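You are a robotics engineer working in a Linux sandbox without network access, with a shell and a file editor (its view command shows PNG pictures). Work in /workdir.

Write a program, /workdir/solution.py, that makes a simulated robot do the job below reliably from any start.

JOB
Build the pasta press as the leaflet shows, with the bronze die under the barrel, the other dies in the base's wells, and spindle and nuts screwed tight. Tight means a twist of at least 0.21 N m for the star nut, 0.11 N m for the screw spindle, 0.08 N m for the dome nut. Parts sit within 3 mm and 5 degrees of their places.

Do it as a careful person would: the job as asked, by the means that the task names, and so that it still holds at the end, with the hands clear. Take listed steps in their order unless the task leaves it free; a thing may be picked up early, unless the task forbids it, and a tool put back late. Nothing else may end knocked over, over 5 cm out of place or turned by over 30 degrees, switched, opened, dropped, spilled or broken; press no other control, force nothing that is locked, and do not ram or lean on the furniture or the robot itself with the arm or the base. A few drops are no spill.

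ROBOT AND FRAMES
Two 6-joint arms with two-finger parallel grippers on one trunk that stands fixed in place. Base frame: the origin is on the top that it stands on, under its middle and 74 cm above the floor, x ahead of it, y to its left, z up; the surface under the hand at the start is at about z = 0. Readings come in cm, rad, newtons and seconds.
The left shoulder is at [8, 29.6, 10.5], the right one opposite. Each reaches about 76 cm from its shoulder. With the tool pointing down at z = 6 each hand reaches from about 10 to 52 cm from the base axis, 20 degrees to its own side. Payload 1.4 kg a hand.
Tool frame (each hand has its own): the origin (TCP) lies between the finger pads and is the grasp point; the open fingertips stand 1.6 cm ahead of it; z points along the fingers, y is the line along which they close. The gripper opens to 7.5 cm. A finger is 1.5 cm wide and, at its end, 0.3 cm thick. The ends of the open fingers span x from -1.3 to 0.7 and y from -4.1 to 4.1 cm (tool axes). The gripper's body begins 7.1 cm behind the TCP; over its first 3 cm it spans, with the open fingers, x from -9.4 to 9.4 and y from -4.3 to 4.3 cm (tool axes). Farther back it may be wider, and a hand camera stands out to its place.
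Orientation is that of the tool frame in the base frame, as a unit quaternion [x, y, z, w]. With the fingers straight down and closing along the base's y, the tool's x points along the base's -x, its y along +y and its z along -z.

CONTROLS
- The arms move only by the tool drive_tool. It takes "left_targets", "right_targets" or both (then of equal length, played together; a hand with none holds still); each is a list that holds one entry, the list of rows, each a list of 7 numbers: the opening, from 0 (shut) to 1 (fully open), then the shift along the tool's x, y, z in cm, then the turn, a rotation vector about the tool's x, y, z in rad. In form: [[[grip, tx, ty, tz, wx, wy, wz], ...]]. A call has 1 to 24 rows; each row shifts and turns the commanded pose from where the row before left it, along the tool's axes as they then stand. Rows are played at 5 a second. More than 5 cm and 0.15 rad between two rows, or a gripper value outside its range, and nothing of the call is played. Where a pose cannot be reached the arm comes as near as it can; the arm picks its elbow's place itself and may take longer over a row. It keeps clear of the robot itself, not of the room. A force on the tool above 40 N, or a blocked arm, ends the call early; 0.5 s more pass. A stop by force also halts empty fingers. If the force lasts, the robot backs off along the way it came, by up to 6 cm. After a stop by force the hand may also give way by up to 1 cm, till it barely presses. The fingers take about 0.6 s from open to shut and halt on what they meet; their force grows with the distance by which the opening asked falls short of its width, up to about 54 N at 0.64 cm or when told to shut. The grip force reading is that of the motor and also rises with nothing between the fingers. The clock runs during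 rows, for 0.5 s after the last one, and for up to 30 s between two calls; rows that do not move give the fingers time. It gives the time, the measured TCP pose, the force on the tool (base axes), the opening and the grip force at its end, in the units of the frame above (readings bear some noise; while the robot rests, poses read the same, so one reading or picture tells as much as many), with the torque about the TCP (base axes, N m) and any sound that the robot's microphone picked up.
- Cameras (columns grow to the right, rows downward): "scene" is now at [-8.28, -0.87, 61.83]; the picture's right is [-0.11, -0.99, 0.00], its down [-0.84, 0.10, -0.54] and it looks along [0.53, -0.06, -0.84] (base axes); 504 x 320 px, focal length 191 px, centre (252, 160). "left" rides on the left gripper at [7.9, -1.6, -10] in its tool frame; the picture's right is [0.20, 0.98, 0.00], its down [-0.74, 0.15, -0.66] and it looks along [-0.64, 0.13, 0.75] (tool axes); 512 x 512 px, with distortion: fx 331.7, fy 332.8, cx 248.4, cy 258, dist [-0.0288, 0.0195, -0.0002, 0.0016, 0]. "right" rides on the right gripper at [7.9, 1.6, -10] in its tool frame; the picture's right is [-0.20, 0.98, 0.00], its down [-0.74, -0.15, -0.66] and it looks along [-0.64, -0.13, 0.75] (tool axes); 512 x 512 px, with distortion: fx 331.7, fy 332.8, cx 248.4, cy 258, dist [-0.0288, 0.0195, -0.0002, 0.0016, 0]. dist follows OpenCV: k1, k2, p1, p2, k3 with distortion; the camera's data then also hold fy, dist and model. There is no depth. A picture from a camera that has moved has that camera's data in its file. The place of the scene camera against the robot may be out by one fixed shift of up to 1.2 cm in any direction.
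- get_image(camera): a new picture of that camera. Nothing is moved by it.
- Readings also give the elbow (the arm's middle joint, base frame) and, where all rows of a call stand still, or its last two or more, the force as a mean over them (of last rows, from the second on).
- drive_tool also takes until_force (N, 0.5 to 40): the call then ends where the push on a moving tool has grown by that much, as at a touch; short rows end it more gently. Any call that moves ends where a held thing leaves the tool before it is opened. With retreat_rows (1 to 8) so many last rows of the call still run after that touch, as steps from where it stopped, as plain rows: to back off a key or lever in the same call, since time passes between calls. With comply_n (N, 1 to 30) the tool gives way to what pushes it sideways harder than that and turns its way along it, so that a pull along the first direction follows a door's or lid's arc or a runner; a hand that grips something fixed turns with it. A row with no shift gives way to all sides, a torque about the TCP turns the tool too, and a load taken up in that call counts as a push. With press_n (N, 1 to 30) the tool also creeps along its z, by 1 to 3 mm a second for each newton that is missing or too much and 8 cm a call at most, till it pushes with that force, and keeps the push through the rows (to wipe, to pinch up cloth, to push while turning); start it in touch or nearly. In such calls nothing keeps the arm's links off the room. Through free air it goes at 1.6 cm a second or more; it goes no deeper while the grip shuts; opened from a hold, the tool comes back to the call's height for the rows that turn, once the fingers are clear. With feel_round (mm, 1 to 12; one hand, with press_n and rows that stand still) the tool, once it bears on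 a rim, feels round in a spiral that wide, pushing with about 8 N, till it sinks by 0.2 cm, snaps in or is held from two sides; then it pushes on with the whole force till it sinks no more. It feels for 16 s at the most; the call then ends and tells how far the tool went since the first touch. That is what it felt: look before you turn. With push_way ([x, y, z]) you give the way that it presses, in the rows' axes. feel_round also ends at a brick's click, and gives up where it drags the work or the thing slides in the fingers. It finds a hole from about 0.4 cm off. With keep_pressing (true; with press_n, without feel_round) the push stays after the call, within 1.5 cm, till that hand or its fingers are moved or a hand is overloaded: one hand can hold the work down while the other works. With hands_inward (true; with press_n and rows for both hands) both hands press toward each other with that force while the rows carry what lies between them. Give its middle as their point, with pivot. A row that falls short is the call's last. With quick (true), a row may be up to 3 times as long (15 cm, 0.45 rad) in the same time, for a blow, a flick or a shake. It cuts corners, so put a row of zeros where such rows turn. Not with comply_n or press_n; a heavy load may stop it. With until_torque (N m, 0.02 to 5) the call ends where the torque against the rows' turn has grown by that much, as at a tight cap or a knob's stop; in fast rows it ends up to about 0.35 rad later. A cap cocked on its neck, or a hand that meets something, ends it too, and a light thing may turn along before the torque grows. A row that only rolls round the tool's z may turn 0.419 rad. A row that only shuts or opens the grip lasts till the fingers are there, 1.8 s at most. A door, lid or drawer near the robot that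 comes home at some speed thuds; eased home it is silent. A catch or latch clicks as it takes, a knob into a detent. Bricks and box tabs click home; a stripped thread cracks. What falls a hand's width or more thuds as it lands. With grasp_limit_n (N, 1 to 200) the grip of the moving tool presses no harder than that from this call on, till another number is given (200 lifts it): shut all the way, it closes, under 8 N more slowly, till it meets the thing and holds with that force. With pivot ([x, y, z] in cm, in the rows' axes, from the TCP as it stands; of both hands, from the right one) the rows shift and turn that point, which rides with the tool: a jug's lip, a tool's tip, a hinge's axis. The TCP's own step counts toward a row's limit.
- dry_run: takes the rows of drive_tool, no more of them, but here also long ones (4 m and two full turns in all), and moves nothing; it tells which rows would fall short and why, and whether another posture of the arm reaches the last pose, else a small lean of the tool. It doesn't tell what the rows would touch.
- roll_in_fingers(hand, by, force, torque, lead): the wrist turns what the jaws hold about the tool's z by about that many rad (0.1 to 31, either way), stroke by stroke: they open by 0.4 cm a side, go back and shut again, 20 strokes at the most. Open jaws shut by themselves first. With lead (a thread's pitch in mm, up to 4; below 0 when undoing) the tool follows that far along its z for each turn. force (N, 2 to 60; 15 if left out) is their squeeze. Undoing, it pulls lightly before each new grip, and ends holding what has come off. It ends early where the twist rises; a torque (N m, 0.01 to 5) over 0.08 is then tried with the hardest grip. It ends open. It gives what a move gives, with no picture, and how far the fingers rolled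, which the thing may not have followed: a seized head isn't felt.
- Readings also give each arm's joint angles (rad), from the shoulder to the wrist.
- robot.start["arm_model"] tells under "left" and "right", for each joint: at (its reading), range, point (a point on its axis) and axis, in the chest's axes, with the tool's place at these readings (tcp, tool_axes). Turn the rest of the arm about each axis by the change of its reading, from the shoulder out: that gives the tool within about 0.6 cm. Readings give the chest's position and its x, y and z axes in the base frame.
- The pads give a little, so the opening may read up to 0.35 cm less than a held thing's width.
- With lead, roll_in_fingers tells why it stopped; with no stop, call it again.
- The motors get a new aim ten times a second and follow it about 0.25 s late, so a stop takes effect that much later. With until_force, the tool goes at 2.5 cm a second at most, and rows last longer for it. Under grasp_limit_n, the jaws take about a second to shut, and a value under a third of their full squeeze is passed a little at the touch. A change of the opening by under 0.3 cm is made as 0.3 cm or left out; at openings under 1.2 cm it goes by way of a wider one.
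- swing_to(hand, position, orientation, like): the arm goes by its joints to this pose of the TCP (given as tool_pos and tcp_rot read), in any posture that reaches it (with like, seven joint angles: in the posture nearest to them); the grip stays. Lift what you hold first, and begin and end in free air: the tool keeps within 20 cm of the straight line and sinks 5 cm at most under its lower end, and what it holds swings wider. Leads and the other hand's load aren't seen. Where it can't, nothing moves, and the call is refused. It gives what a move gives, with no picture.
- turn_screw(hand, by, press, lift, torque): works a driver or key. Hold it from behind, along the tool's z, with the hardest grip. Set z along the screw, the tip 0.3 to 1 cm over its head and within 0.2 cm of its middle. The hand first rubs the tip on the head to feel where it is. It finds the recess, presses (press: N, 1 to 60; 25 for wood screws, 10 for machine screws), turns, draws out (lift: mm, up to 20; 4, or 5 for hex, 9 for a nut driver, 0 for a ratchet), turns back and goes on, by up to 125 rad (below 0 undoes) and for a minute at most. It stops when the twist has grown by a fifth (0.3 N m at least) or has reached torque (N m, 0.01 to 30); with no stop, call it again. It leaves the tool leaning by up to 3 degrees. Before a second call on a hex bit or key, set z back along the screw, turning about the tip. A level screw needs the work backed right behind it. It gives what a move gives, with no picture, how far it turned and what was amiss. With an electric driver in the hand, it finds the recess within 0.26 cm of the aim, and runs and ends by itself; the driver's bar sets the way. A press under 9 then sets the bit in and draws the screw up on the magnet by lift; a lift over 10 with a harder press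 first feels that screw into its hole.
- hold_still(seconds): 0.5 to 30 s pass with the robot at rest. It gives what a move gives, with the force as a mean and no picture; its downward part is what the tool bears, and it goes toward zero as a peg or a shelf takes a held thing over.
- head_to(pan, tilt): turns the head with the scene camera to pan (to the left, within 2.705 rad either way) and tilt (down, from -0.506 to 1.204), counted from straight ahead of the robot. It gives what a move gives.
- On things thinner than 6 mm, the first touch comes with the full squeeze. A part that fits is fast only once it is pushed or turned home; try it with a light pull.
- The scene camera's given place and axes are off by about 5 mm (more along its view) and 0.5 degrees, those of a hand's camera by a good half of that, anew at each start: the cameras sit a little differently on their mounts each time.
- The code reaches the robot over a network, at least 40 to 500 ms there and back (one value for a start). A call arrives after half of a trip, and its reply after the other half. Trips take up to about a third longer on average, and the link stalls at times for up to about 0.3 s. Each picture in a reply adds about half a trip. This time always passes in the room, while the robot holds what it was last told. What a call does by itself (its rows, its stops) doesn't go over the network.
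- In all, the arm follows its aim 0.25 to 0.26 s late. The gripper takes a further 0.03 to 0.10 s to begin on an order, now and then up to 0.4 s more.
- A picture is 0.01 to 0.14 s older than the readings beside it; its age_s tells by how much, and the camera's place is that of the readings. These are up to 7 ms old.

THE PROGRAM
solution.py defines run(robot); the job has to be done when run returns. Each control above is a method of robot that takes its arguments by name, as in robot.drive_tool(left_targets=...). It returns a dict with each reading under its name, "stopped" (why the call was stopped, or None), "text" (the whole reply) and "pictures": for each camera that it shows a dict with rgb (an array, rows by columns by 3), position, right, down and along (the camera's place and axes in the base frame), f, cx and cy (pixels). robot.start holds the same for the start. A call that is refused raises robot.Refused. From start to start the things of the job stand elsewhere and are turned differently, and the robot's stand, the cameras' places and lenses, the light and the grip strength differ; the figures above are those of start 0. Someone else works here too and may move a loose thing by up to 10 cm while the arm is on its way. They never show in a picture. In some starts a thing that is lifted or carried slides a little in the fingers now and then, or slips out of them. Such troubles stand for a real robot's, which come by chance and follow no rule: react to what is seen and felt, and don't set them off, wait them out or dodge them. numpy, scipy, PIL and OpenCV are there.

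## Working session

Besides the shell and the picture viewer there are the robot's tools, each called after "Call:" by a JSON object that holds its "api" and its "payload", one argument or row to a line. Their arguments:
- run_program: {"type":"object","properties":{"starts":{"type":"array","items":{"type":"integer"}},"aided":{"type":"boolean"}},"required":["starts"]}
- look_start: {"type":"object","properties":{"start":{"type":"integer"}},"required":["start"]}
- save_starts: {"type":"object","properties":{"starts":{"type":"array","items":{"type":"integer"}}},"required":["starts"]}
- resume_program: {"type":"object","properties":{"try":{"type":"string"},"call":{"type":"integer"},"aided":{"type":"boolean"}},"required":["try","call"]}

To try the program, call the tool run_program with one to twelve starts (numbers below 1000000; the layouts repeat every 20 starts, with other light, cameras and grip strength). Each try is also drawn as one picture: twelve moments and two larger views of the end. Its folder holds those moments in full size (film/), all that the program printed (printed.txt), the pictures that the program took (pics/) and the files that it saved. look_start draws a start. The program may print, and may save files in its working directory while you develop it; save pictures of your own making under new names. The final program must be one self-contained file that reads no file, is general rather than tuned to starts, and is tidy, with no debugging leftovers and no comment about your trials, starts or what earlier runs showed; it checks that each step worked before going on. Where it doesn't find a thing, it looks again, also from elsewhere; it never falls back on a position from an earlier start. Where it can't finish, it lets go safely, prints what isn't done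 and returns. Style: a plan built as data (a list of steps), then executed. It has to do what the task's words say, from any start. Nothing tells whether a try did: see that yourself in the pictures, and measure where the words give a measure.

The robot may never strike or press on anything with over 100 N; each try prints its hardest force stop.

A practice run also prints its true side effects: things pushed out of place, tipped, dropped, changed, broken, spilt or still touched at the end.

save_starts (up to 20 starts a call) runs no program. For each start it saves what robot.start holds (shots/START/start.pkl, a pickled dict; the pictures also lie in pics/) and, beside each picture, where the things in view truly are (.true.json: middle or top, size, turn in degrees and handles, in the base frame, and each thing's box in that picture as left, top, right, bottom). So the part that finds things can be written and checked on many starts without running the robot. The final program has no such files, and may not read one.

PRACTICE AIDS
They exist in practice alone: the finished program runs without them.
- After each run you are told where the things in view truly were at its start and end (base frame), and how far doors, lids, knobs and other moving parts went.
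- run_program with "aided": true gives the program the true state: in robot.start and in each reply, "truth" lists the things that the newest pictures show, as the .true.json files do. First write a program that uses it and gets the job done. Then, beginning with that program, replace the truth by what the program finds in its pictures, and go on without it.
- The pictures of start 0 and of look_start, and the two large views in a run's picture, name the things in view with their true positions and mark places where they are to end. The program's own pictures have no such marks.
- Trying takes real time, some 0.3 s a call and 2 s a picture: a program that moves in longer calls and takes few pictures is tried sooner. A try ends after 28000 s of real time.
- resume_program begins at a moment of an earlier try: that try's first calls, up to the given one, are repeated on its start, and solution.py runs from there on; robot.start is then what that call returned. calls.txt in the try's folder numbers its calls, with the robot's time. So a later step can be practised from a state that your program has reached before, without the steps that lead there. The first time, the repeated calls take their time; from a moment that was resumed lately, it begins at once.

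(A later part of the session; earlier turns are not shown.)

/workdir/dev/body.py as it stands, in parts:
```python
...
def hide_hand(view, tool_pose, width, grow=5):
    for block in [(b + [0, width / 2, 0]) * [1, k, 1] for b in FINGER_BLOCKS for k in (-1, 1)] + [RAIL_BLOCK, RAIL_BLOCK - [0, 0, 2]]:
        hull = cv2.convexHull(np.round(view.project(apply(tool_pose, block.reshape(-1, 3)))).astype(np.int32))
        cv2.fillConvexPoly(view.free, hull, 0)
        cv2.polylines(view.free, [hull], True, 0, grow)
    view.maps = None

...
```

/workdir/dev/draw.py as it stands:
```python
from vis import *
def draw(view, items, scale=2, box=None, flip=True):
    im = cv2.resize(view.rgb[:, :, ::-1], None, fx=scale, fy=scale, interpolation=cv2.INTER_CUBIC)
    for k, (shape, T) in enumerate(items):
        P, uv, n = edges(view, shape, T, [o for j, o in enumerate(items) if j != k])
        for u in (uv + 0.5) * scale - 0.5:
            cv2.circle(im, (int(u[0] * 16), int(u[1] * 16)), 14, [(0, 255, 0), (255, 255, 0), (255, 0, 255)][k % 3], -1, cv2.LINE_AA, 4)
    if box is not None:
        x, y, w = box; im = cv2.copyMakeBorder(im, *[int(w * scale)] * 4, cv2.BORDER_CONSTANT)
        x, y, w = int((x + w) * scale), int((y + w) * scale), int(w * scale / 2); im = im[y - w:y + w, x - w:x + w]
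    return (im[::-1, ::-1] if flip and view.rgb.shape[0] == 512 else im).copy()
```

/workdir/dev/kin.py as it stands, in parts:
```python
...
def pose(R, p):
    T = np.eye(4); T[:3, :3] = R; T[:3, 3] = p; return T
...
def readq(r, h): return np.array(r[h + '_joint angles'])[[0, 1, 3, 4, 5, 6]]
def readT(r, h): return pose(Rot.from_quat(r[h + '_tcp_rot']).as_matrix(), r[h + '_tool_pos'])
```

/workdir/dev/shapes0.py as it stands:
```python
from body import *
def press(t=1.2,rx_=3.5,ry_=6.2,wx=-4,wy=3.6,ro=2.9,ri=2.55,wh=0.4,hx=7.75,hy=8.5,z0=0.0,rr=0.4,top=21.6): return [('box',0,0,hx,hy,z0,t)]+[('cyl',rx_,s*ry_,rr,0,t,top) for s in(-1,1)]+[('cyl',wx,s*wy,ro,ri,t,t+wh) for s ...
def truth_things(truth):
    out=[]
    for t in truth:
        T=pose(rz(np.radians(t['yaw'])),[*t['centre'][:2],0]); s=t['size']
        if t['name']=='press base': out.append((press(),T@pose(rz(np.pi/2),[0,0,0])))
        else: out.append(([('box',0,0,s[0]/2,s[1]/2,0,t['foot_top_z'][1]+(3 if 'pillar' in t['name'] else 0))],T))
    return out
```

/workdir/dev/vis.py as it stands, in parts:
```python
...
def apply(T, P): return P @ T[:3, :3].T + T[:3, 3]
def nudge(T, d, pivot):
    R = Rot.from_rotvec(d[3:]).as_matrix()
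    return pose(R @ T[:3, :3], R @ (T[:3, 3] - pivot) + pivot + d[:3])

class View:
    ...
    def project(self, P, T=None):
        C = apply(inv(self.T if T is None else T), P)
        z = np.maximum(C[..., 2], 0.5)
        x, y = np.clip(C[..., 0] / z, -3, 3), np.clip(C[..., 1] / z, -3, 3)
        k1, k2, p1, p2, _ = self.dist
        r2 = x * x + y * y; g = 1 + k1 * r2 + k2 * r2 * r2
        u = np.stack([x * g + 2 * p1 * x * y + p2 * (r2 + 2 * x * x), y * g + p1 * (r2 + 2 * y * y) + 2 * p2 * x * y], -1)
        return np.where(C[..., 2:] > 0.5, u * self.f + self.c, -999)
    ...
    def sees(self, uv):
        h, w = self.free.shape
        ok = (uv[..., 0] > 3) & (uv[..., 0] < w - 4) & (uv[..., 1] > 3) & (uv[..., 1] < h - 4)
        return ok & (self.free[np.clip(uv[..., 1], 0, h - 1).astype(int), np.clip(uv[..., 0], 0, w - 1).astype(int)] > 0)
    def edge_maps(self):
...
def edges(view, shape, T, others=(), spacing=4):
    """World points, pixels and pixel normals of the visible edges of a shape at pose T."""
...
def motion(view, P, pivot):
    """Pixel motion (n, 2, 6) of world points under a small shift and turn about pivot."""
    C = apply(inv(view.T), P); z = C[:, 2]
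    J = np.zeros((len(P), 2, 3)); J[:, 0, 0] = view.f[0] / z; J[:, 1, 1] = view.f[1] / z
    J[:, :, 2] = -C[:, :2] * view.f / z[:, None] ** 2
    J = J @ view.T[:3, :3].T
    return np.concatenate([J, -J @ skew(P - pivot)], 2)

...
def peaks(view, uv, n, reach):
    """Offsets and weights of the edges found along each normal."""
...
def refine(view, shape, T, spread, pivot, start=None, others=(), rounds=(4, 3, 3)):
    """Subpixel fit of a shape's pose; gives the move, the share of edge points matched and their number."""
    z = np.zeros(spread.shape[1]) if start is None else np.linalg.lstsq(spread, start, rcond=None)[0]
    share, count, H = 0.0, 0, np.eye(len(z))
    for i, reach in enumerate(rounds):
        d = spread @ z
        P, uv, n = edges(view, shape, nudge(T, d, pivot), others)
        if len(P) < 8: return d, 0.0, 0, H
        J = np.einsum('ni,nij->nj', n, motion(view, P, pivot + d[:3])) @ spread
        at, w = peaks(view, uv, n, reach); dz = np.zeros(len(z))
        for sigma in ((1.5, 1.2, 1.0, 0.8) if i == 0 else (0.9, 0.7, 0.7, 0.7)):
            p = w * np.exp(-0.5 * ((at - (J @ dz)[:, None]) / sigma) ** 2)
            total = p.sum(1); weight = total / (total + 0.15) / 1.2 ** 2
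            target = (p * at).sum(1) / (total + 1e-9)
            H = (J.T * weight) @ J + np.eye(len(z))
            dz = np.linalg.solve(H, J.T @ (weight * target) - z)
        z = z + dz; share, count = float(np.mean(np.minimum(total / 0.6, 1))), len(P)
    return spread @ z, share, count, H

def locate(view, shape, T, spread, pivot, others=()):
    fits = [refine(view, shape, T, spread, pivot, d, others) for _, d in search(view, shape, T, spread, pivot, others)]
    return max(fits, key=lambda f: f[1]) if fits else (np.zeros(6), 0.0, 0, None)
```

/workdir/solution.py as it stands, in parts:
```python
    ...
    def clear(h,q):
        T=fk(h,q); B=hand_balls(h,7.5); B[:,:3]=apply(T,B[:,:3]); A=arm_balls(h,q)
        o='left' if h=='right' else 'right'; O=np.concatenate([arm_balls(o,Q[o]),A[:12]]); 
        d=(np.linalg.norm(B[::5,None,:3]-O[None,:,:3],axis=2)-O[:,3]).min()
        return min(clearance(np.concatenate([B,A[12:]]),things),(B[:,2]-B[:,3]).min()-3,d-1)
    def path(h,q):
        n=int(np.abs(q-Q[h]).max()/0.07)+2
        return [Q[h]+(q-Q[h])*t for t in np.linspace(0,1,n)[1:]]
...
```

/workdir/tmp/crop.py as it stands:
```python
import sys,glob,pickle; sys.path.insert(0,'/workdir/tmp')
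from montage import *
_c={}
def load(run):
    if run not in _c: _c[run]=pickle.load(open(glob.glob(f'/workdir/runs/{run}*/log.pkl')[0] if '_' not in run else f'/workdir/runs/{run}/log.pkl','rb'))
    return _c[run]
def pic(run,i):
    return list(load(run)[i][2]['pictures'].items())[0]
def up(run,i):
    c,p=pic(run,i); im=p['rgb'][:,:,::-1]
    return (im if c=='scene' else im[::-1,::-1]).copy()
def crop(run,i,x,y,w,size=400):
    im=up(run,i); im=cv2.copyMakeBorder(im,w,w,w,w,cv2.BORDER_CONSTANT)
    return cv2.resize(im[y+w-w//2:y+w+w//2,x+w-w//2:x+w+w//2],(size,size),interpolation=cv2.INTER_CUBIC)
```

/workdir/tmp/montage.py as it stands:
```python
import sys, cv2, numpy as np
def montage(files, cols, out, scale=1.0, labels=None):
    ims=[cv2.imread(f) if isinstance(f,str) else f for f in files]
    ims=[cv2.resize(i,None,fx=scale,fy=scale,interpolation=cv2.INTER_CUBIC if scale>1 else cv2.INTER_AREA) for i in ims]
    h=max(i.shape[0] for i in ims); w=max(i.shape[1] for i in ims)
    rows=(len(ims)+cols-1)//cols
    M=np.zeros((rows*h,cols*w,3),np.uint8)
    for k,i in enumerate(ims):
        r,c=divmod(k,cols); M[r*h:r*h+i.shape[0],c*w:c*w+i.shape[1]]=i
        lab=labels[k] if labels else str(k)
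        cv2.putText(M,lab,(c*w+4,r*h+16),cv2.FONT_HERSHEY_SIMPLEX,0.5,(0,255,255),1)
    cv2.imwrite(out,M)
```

View /workdir/tmp/m0.png

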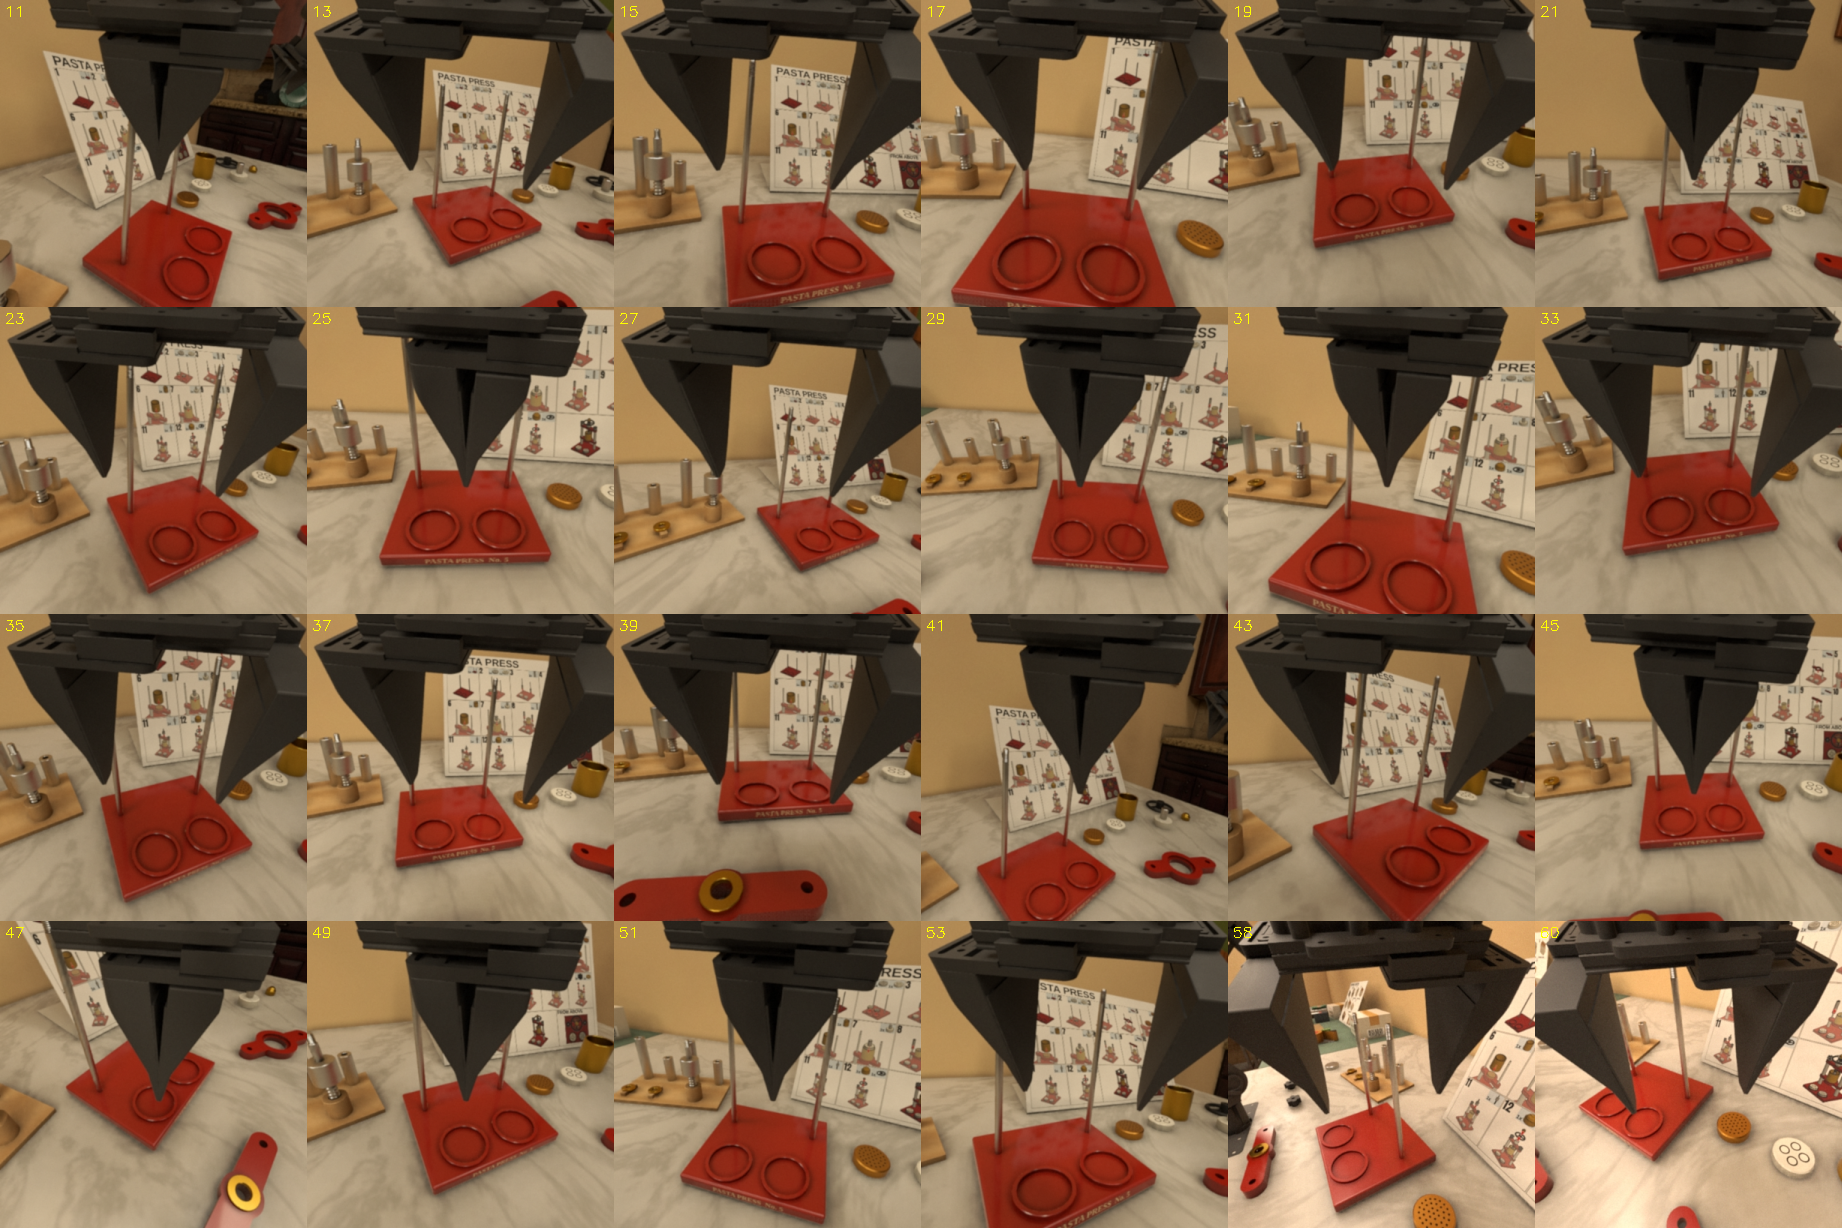

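```bash
cd /workdir && cat > tmp/cal1.py <<'E'
import sys; sys.path[:0]=['/workdir/dev','/workdir/tmp']
from crop import *
import crop as cr
from shapes0 import *
from draw import draw
out=[]
for run in ['008_start21','008_start1','008_start6','008_start13','008_start40','008_start9']:
    L=load(run); P=truth_things(L[0][2]['truth'])[0][1]
    idx=[i for i,l in enumerate(L) if l[0]=='get_image'][3:]
    for i in idx:
        h,p=pic(run,i); r=L[i-1][2]; v=View(p); Tt=readT(r,h); hide_hand(v,Tt,r[h+'_grip_width'])
        S=np.diag([1,1,1,.03,.03,.03])
        d,share,n,H=locate(v,press(),P,S,Tt[:3,3])
        G=nudge(P,d,Tt[:3,3])  # apparent pose
        cam=P@inv(G)@v.T
        out.append(dict(run=run,i=i,h=h,q=readq(r,h),Tt=Tt,cam0=v.T,cam=cam,share=share,n=n,P=P,w=r[h+'_grip_width']))
    print(run,np.round([o['share'] for o in out if o['run']==run],2))
    cr._c.clear()
pickle.dump(out,open('tmp/cal1.pkl','wb'))
E
time python3 tmp/cal1.py
```

```text
008_start21 [0.65 0.75 0.67 0.6  0.68 0.72 0.67 0.64 0.75 0.66 0.62 0.58 0.72 0.72
 0.71 0.71 0.71 0.7  0.62 0.66 0.65 0.67 0.68 0.77 0.7  0.73 0.65 0.63
 0.72 0.71 0.7  0.62 0.63 0.69 0.73 0.83 0.73 0.67 0.62 0.69 0.72 0.67
 0.67 0.66]
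008_start1 [0.73 0.74 0.72 0.61 0.62 0.72 0.7  0.76 0.79 0.75 0.72 0.71 0.76 0.7
 0.75 0.72 0.66 0.67 0.69 0.73 0.74 0.72 0.74 0.71 0.71 0.71 0.71 0.76
 0.69 0.8  0.68 0.76 0.7  0.66 0.59 0.75 0.72 0.62 0.77 0.7  0.77 0.85
 0.69 0.68]
008_start6 [0.76 0.82 0.86 0.77 0.75 0.78 0.73 0.75 0.72 0.66 0.76 0.86 0.73 0.82
 0.82 0.78 0.7  0.73 0.81 0.76 0.68 0.77 0.74 0.69 0.72 0.64 0.62 0.65
 0.69 0.65 0.65 0.63 0.72 0.69 0.64 0.67 0.69 0.72 0.72 0.57 0.58 0.7
 0.68 0.73]
008_start13 [0.71 0.76 0.73 0.72 0.69 0.76 0.58 0.68 0.61 0.71 0.68 0.67 0.69 0.69
 0.68 0.68 0.69 0.7  0.7  0.79 0.74 0.66 0.71 0.72 0.75 0.73 0.76 0.68
 0.63 0.73 0.66 0.67 0.71 0.72 0.75 0.7  0.69 0.63 0.66 0.71 0.73 0.63
 0.54 0.64]
008_start40 [0.65 0.68 0.69 0.7  0.69 0.64 0.66 0.63 0.67 0.58 0.66 0.62 0.66 0.6
 0.68 0.71 0.61 0.66 0.71 0.69 0.64 0.65]
008_start9 [0.72 0.67 0.66 0.7  0.65 0.55 0.59 0.57 0.64 0.65 0.62 0.59 0.72 0.64
 0.6  0.56 0.69 0.66 0.67 0.62 0.66 0.69]
real	0m38.008s
user	1m6.412s
sys	0m1.973s
```

```bash
cd /workdir && cat > tmp/t.py <<'E'
import sys; sys.path[:0]=['/workdir/dev','/workdir/tmp']
from crop import *
from shapes0 import *
from draw import draw
O=pickle.load(open('tmp/cal1.pkl','rb'))
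ims=[]
for o in [o for o in O if o['run']=='008_start21' and o['i'] in (17,25,31,60)]+[o for o in O if o['run']=='008_start6'][2:25:20]:
    h,p=pic(o['run'],o['i']); v=View(p); hide_hand(v,o['Tt'],o['w']); v.T=o['cam']
    c=v.project(apply(o['P'],np.array([[0,0,2.]])))[0]
    ims.append(draw(v,[(press(),o['P'])],2,(c[0],c[1],320)))
montage(ims,3,'tmp/m0.png')
E
python3 tmp/t.py
```

```text
(no output)
```

View /workdir/tmp/m0.png

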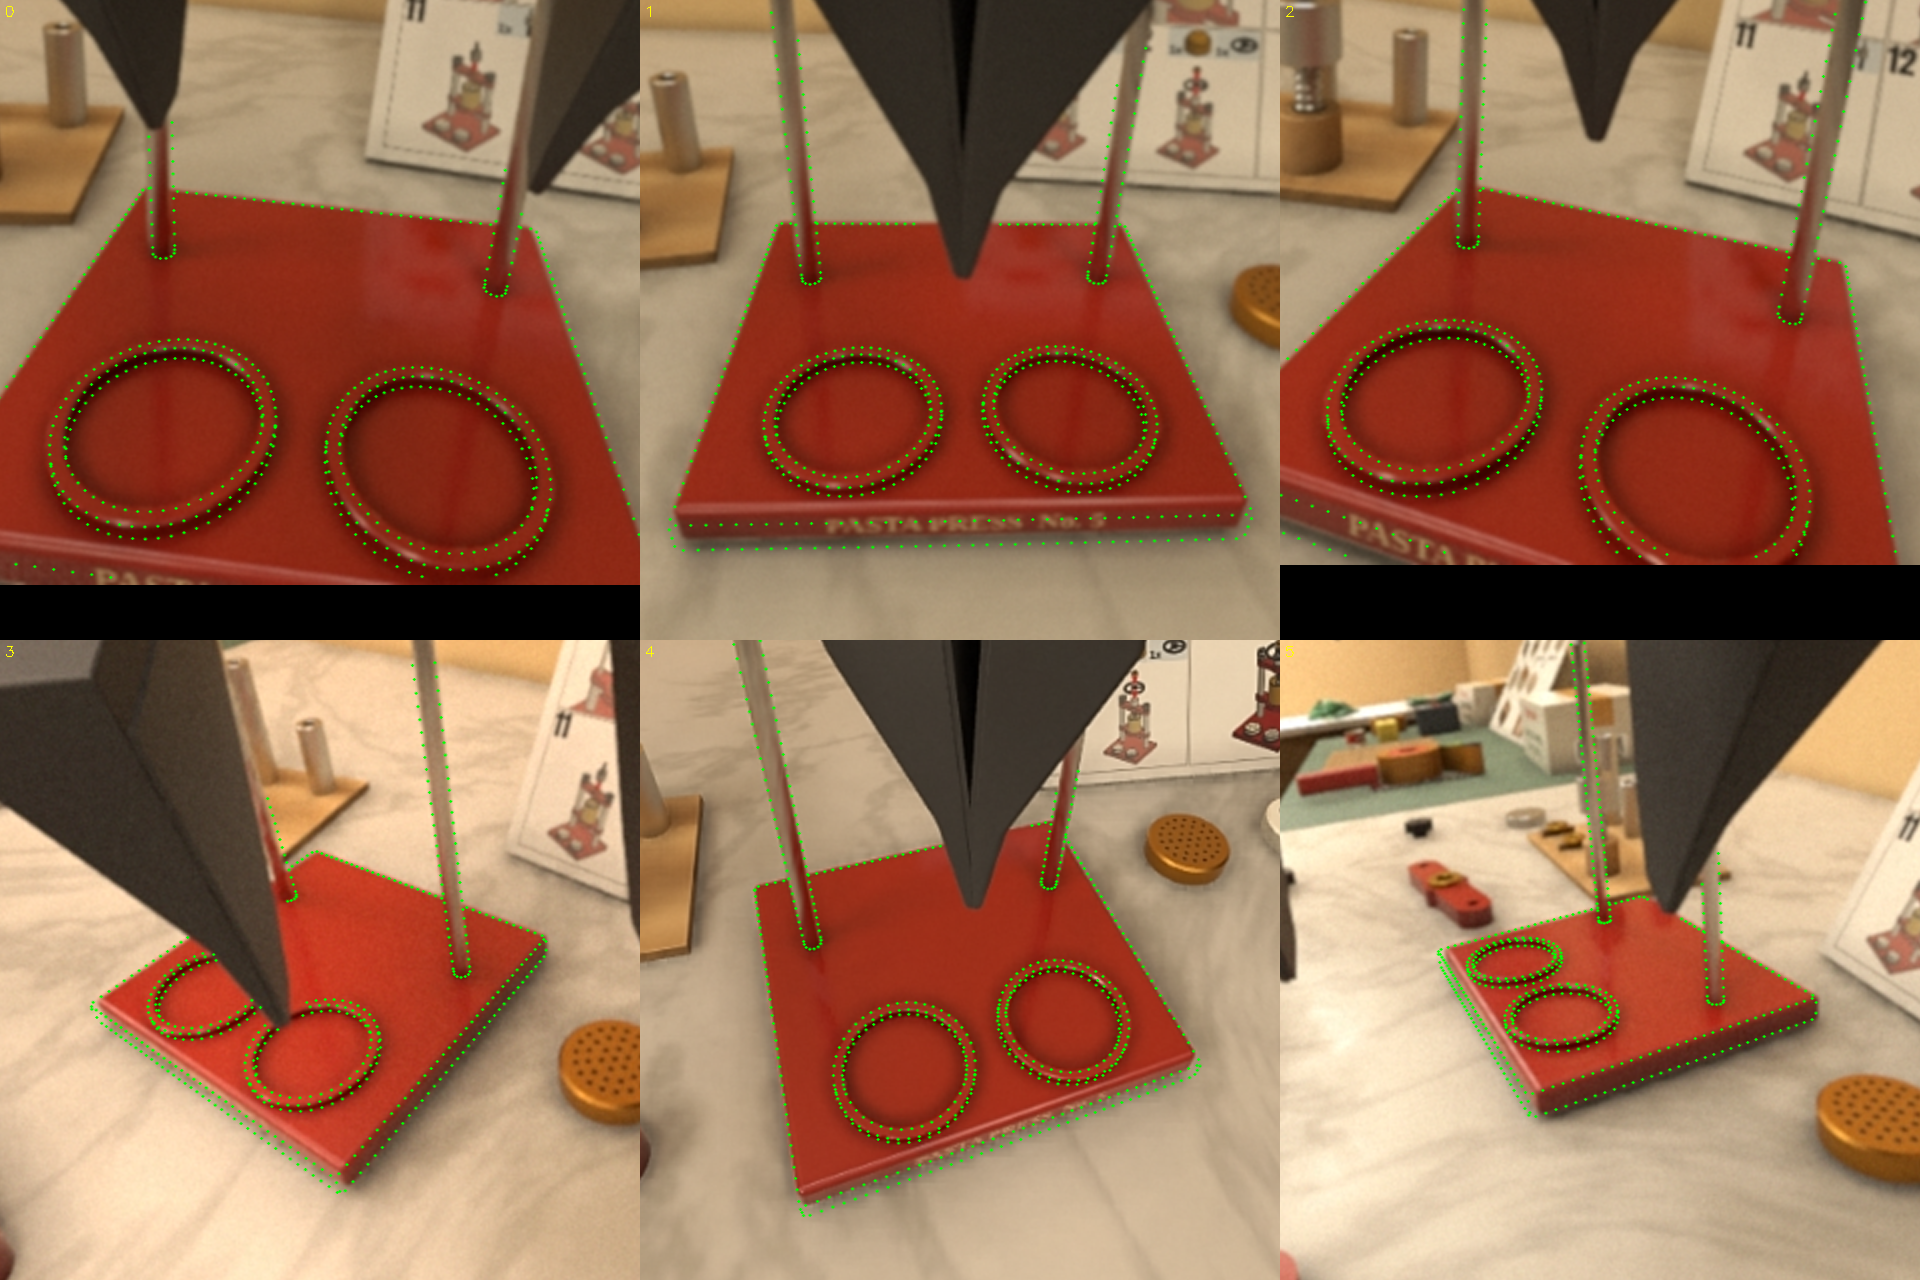

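```bash
cd /workdir && cat > dev/bundle.py <<'E'
from shapes0 import *
def bundle(obs, make, x0, fixed=(), iters=6, prior=0.3, verbose=True, spread=None):
    """obs: list of dict(view, T, others); make(**x)->shape. Each obs pose T is refined freely (spread), dims shared."""
    x=dict(x0); keys=[k for k in x if k not in fixed]
    for it in range(iters):
        A=np.eye(len(keys))/prior**2; b=np.array([(x0[k]-x[k])/prior**2 for k in keys]); st=[]; sh=[]
        for o in obs:
            v=o['view']; S=o.get('spread',spread); piv=o['T'][:3,3]; oth=o.get('others',())
            P,uv,n=edges(v,make(**x),o['T'],oth)
            if len(P)<8: st.append(None); continue
            Jd=[]
            for k in keys:
                y=dict(x); y[k]+=1e-6; u2=edges(v,make(**y),o['T'],oth)[1]
                Jd.append(((u2-uv)*n).sum(1)/1e-6 if len(u2)==len(uv) else np.zeros(len(uv)))
            Jd=np.clip(np.array(Jd).T,-200,200); Jp=np.einsum('ni,nij->nj',n,motion(v,P,piv))@S
            sig=max(0.7,3.0*0.7**it); at,w=peaks(v,uv,n,int(2*sig+2))
            p=w*np.exp(-0.5*(at/sig)**2); tot=p.sum(1); W=tot/(tot+0.15); r=(p*at).sum(1)/(tot+1e-9); sh.append(np.mean(np.minimum(tot/0.6,1)))
            Hp=(Jp.T*W)@Jp+np.eye(Jp.shape[1]); C=(Jp.T*W)@Jd; gp=Jp.T@(W*r)
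            A+=(Jd.T*W)@Jd-C.T@np.linalg.solve(Hp,C); b+=Jd.T@(W*r)-C.T@np.linalg.solve(Hp,gp); st.append((Hp,C,gp,S,piv))
        dx=np.linalg.solve(A,b)
        for k,d in zip(keys,dx): x[k]+=d
        for o,s in zip(obs,st):
            if s: o['T']=nudge(o['T'],s[3]@np.linalg.solve(s[0],s[2]-s[1]@dx),s[4])
        if verbose and (it%3==2 or it==iters-1): print(it,'share %.3f'%np.mean(sh),{k:round(float(x[k]),3) for k in keys})
    return x
E
cat > tmp/cal2.py <<'E'
import sys; sys.path[:0]=['/workdir/dev','/workdir/tmp']
from crop import *
import crop as cr
from bundle import *
from draw import draw
O=pickle.load(open('tmp/cal1.pkl','rb'))[::5]
obs=[]
for o in O:
    if o['run'] not in cr._c: cr._c.clear()
    h,p=pic(o['run'],o['i']); v=View(p); hide_hand(v,o['Tt'],o['w']); v.T=o['cam']; v.edge_maps(); v.maps=1
    obs.append(dict(view=v,T=o['P'].copy(),o=o))
def make(t,xf,xb,hy,rx_,ry_,wx,wy,ro,ri,wz,rr,top,z0):
    return [('box',(xf+xb)/2,0,(xb-xf)/2,hy,z0,t)]+[('cyl',rx_,s*ry_,rr,0,t,top) for s in(-1,1)]+[('cyl',wx,s*wy,ro,ri,t,t+wz) for s in (-1,1)]
x0=dict(t=1.4,xf=-7.1,xb=7.75,hy=8.4,rx_=3.5,ry_=6.2,wx=-4,wy=3.6,ro=2.9,ri=2.55,wz=0.4,rr=0.4,top=21.6,z0=0)
for o in obs: o['T']=o['T']@pose(np.eye(3),[0,0,-0.2])
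x=bundle(obs,make,x0,fixed=('z0','xb','ry_'),iters=12,spread=np.diag([1,1,1,.03,.03,.03]))
ims=[]
for o in obs[1:30:5]:
    v=o['view']; c=v.project(apply(o['T'],np.array([[0,0,2.]])))[0]
    ims.append(draw(v,[(make(**x),o['T'])],2,(c[0],c[1],320)))
montage(ims,3,'tmp/m0.png')
E
time python3 tmp/cal2.py
```

```text
2 share 0.930 {'t': 1.419, 'xf': -7.351, 'hy': 8.41, 'rx_': 3.199, 'wx': -4.195, 'wy': 3.584, 'ro': 2.792, 'ri': 2.568, 'wz': 0.269, 'rr': 0.357, 'top': 21.297}
5 share 0.741 {'t': 1.4, 'xf': -7.383, 'hy': 8.409, 'rx_': 3.172, 'wx': -4.255, 'wy': 3.596, 'ro': 2.774, 'ri': 2.586, 'wz': 0.328, 'rr': 0.371, 'top': 21.307}
8 share 0.758 {'t': 1.389, 'xf': -7.401, 'hy': 8.414, 'rx_': 3.166, 'wx': -4.286, 'wy': 3.607, 'ro': 2.761, 'ri': 2.607, 'wz': 0.341, 'rr': 0.372, 'top': 21.322}
11 share 0.769 {'t': 1.37, 'xf': -7.421, 'hy': 8.42, 'rx_': 3.162, 'wx': -4.314, 'wy': 3.617, 'ro': 2.74, 'ri': 2.637, 'wz': 0.346, 'rr': 0.371, 'top': 21.331}
real	0m29.005s
user	0m27.001s
sys	0m2.407s
```

View /workdir/tmp/m0.png

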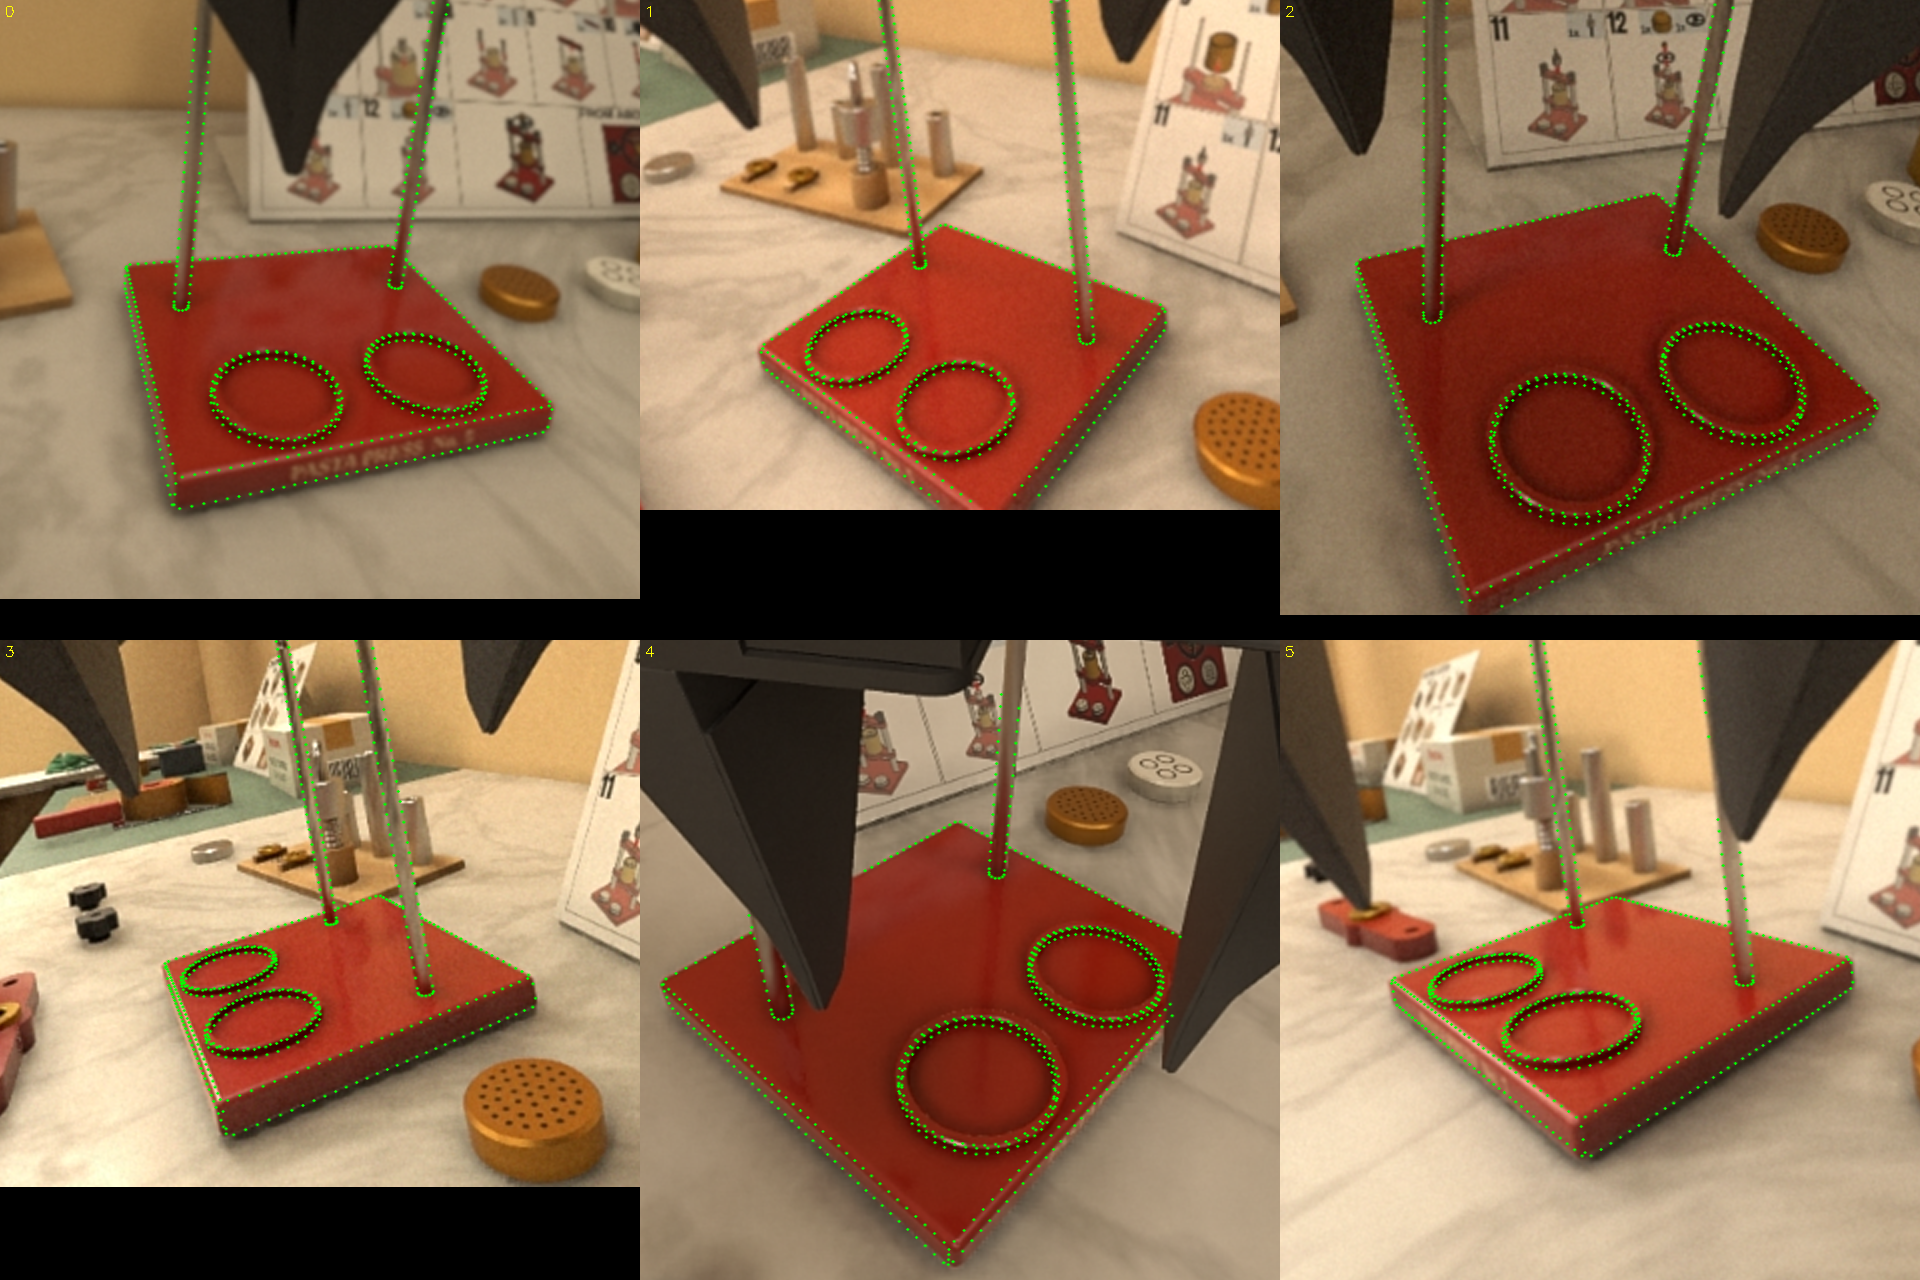

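```bash
cd /workdir && cat > tmp/t.py <<'E'
import sys; sys.path[:0]=['/workdir/dev','/workdir/tmp']
from crop import *
import crop as cr
from shapes0 import *
best={}
for run in ['005_start1','005_start21','005_start41','008_start21','008_start1','008_start6','008_start13','008_start40','008_start9']:
    L=load(run); tr={t['name']+str(k):t for k,t in enumerate(L[0][2]['truth'])}
    for i,l in enumerate(L):
        if l[0]!='get_image': continue
        h,p=pic(run,i)
        if h=='scene': continue
        v=View(p); j=max(k for k in range(i) if L[k][0]!='get_image'); r=L[j][2]; hide_hand(v,readT(r,h),r[h+'_grip_width'])
        for t in l[2].get('truth',[]):
            c=np.array([t['centre']]); uv=v.project(c)[0]; d=np.linalg.norm(c[0]-v.T[:3,3]); rad=max(t['size'])*0.5*331/d
            pts=uv+np.array([[0,0],[1,0],[-1,0],[0,1],[0,-1]])*rad*0.8
            if v.sees(pts).all(): best.setdefault(t['name'],[]).append((d,run,i,uv,rad))
    cr._c.clear()
for k in best: best[k].sort(key=lambda x:x[0]); print(k,len(best[k]),[(round(b[0]),b[1],b[2]) for b in best[k][:3]])
pickle.dump(best,open('tmp/best.pkl','wb'))
ims=[];lab=[]
for k in best:
    if 'pillar' in k or 'base' in k: continue
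    for d,run,i,uv,rad in best[k][:2]:
        w=int(rad*2.8+24)//2*2; ims.append(crop(run,i,int(511-uv[0]),int(511-uv[1]),w,320)); lab.append(k)
    cr._c.clear()
montage(ims,6,'tmp/m0.png',1,lab)
E
python3 tmp/t.py
```

```text
short pillar 296 [(21, '005_start21', 13), (21, '005_start1', 13), (22, '005_start41', 13)]
long pillar 202 [(20, '005_start21', 13), (20, '005_start1', 13), (20, '005_start41', 13)]
brass washer 236 [(19, '005_start1', 5), (19, '005_start41', 5), (20, '005_start1', 5)]
screw spindle 14 [(18, '005_start1', 8), (19, '005_start21', 8), (19, '008_start9', 30)]
bronze die 141 [(18, '008_start1', 88), (19, '005_start1', 39), (19, '005_start41', 39)]
white die 99 [(18, '005_start1', 39), (18, '005_start41', 39), (18, '005_start21', 39)]
brass barrel 55 [(20, '005_start21', 37), (20, '005_start1', 37), (20, '005_start41', 37)]
crosshead bar 48 [(17, '005_start41', 25), (17, '005_start21', 25), (20, '005_start1', 25)]
hand wheel 29 [(15, '005_start1', 31), (16, '005_start41', 31), (16, '005_start21', 31)]
die plate 14 [(17, '005_start21', 41), (18, '005_start41', 41), (18, '005_start1', 41)]
nylon piston 23 [(41, '008_start40', 8), (47, '008_start6', 42), (48, '008_start6', 21)]
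press base 62 [(21, '008_start21', 62), (22, '008_start9', 23), (22, '008_start6', 36)]
star nut 77 [(23, '008_start1', 43), (25, '008_start1', 37), (44, '008_start1', 82)]
steel die 75 [(40, '008_start9', 4), (42, '008_start6', 4), (44, '008_start13', 4)]
dome nut 5 [(65, '008_start6', 21), (66, '008_start6', 11), (68, '008_start6', 27)]
```

View /workdir/tmp/m0.png

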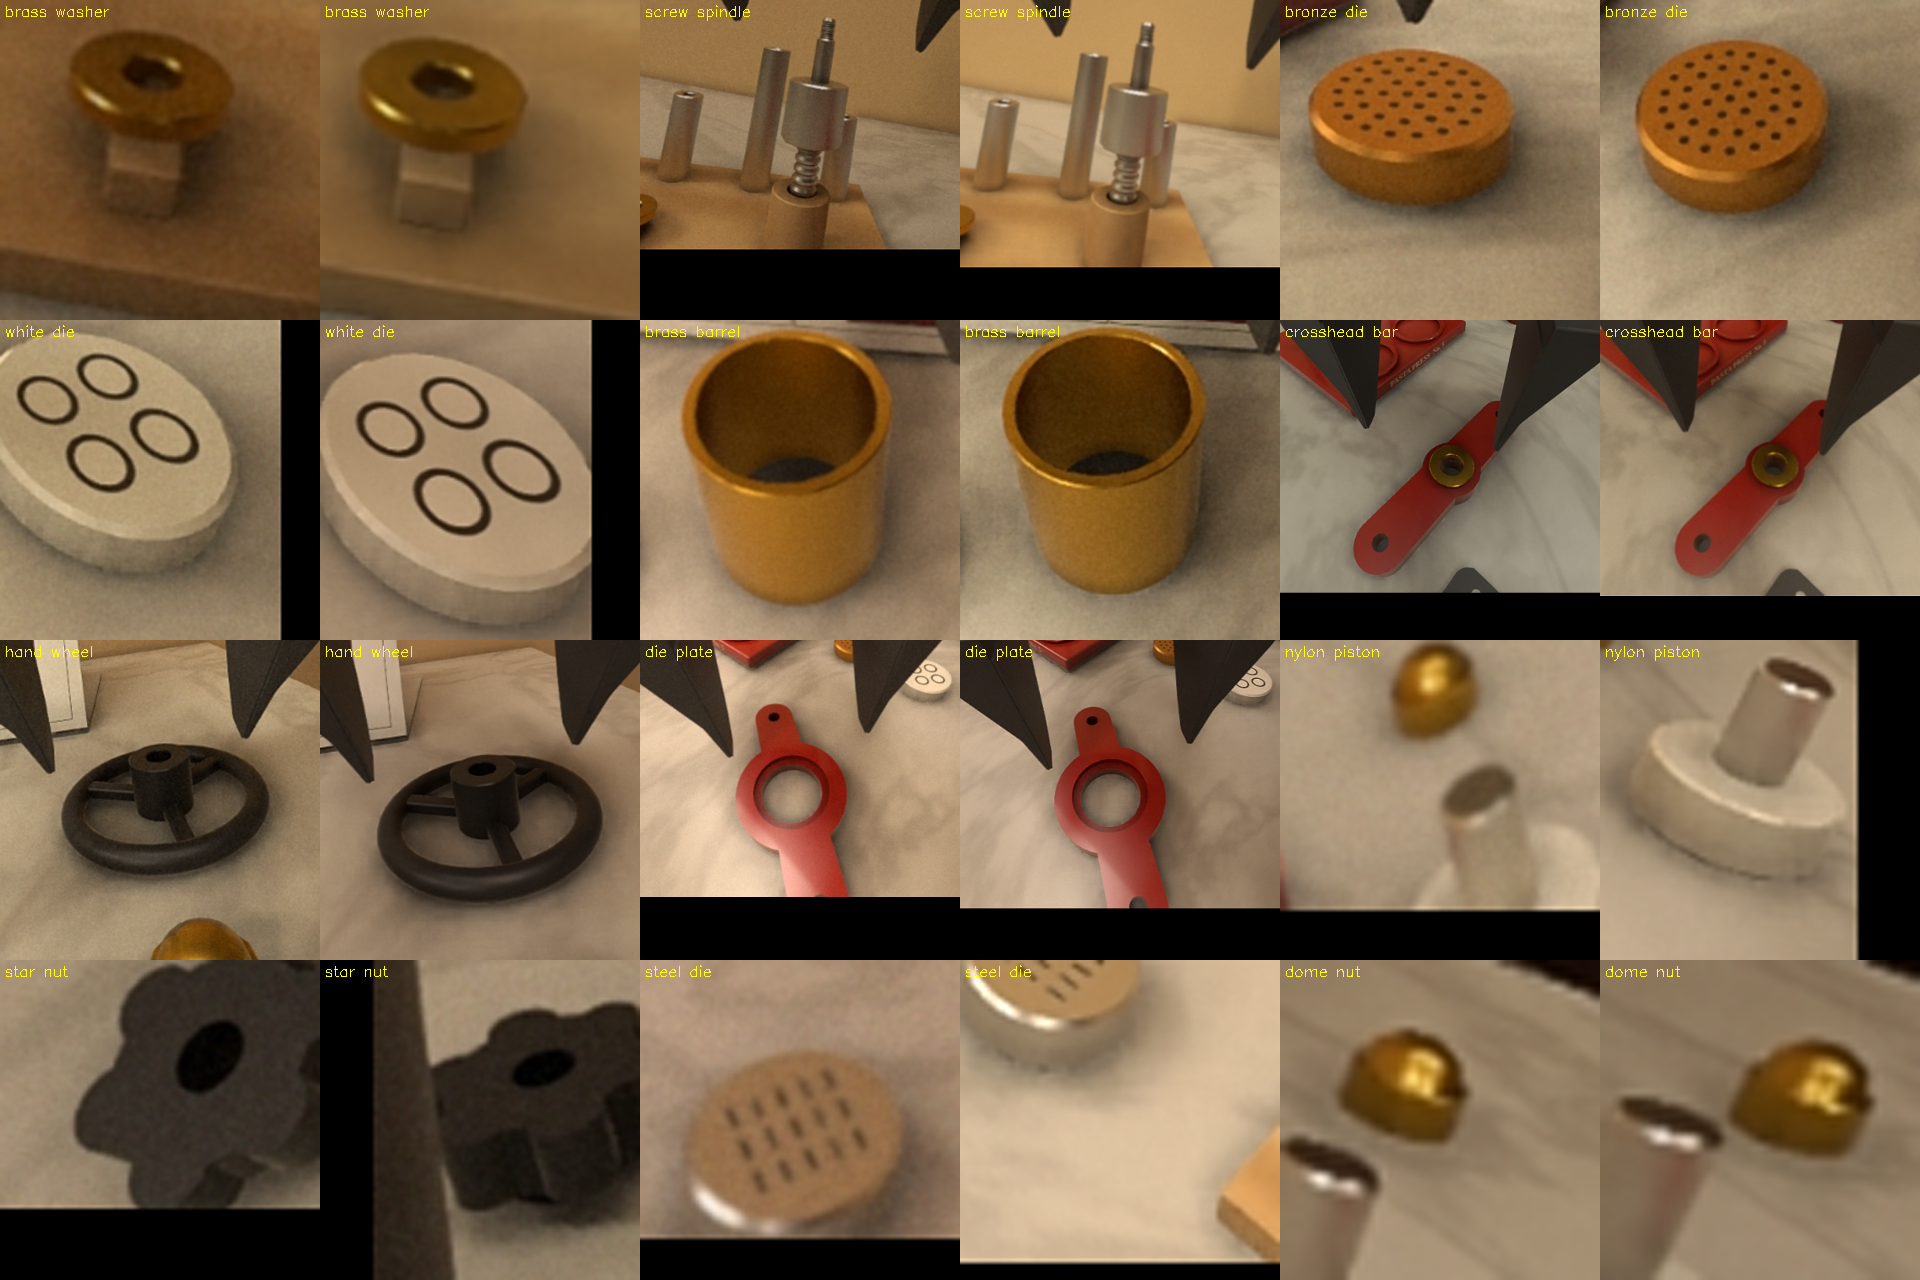

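```bash
cd /workdir && python3 - <<'E'
import sys; sys.path[:0]=['/workdir/dev','/workdir/tmp']
from crop import *
for run in ['008_start21','008_start1','008_start6','008_start13','008_start40','008_start9','005_start41']:
    L=load(run); seen={}
    for l in L:
        for t in l[2].get('truth',[]): seen[(t['name'],tuple(t['centre']))]=t
    print(run,len(seen))
    if run=='008_start21':
        for t in seen.values(): print(t)
E
cat > tmp/t.py <<'E'
import sys; sys.path[:0]=['/workdir/dev','/workdir/tmp']
from crop import *
ims=[up('005_start21',i) for i in (5,8,13,29,33)]+[up('008_start1',43)]
montage(ims,3,'tmp/m0.png',1.3)
print([(i,l[3]) for i,l in enumerate(load('005_start21')) if l[0]=='get_image'])
E
python3 tmp/t.py
```

```text
008_start21 17
{'name': 'press base', 'centre': [31.0, 10.1, 10.8], 'size': [17.0, 15.5, 21.6], 'yaw': -87.0, 'tilt': 0, 'foot_top_z': [0.0, 21.6]}
{'name': 'short pillar', 'centre': [42.7, 36.8, 3.6], 'size': [2.0, 2.0, 5.5], 'yaw': -77.0, 'tilt': 0, 'foot_top_z': [0.8, 6.3]}
{'name': 'long pillar', 'centre': [41.5, 42.2, 5.6], 'size': [2.0, 2.0, 9.5], 'yaw': -77.0, 'tilt': 0, 'foot_top_z': [0.8, 10.3]}
{'name': 'brass washer', 'centre': [35.5, 40.8, 1.8], 'size': [2.4, 2.4, 0.4], 'yaw': -77.0, 'tilt': 0, 'foot_top_z': [1.6, 2.0]}
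{'name': 'short pillar', 'centre': [45.2, 26.1, 3.6], 'size': [2.0, 2.0, 5.5], 'yaw': -77.0, 'tilt': 0, 'foot_top_z': [0.8, 6.3]}
{'name': 'long pillar', 'centre': [43.9, 31.4, 5.6], 'size': [2.0, 2.0, 9.5], 'yaw': -77.0, 'tilt': 0, 'foot_top_z': [0.8, 10.3]}
{'name': 'brass washer', 'centre': [36.7, 35.4, 1.8], 'size': [2.4, 2.4, 0.4], 'yaw': -77.0, 'tilt': 0, 'foot_top_z': [1.6, 2.0]}
{'name': 'die plate', 'centre': [17.4, -11.3, 0.7], 'size': [15.4, 7.1, 1.4], 'yaw': -121.0, 'tilt': 0, 'foot_top_z': [0.0, 1.4]}
{'name': 'crosshead bar', 'centre': [13.4, 16.6, 1.1], 'size': [15.4, 3.9, 2.1], 'yaw': -91.0, 'tilt': 0, 'foot_top_z': [0.0, 2.1]}
{'name': 'bronze die', 'centre': [34.0, -4.5, 0.7], 'size': [4.8, 4.8, 1.4], 'yaw': -110.0, 'tilt': 0, 'foot_top_z': [0.0, 1.4]}
{'name': 'white die', 'centre': [34.0, -12.7, 0.7], 'size': [4.8, 4.8, 1.4], 'yaw': -85.0, 'tilt': 0, 'foot_top_z': [0.0, 1.4]}
{'name': 'brass barrel', 'centre': [36.3, -20.2, 3.1], 'size': [5.7, 5.7, 6.2], 'yaw': -91.0, 'tilt': 0, 'foot_top_z': [0.0, 6.2]}
{'name': 'nylon piston', 'centre': [27.4, -25.3, 2.5], 'size': [4.8, 4.8, 5.0], 'yaw': -108.0, 'tilt': 0, 'foot_top_z': [0.0, 5.0]}
{'name': 'hand wheel', 'centre': [33.0, -35.9, 1.2], 'size': [9.0, 9.0, 2.4], 'yaw': -86.0, 'tilt': 0, 'foot_top_z': [0.0, 2.4]}
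{'name': 'star nut', 'centre': [18.8, 32.4, 1.0], 'size': [3.3, 2.9, 2.0], 'yaw': -78.0, 'tilt': 0, 'foot_top_z': [0.0, 2.0]}
{'name': 'screw spindle', 'centre': [38.2, 27.4, 6.8], 'size': [3.2, 3.2, 11.9], 'yaw': -77.0, 'tilt': 0, 'foot_top_z': [0.8, 12.7]}
{'name': 'steel die', 'centre': [31.0, 51.2, 0.7], 'size': [4.8, 4.8, 1.4], 'yaw': -66.0, 'tilt': 0, 'foot_top_z': [0.0, 1.4]}
008_start1 17
008_start6 19
008_start13 18
008_start40 16
008_start9 18
005_start41 29Traceback (most recent call last):
  File "/workdir/tmp/t.py", line 3, in <module>
    ims=[up('005_start21',i) for i in (5,8,13,29,33)]+[up('008_start1',43)]
         ~~^^^^^^^^^^^^^^^^^
  File "/workdir/tmp/crop.py", line 10, in up
    c,p=pic(run,i); im=p['rgb'][:,:,::-1]
        ~~~^^^^^^^
  File "/workdir/tmp/crop.py", line 8, in pic
    return list(load(run)[i][2]['pictures'].items())[0]
           ~~~~~~~~~~~~~~~~~~~~~~~~~~~~~~~~~~~~~~~~~^^^
IndexError: list index out of range
```

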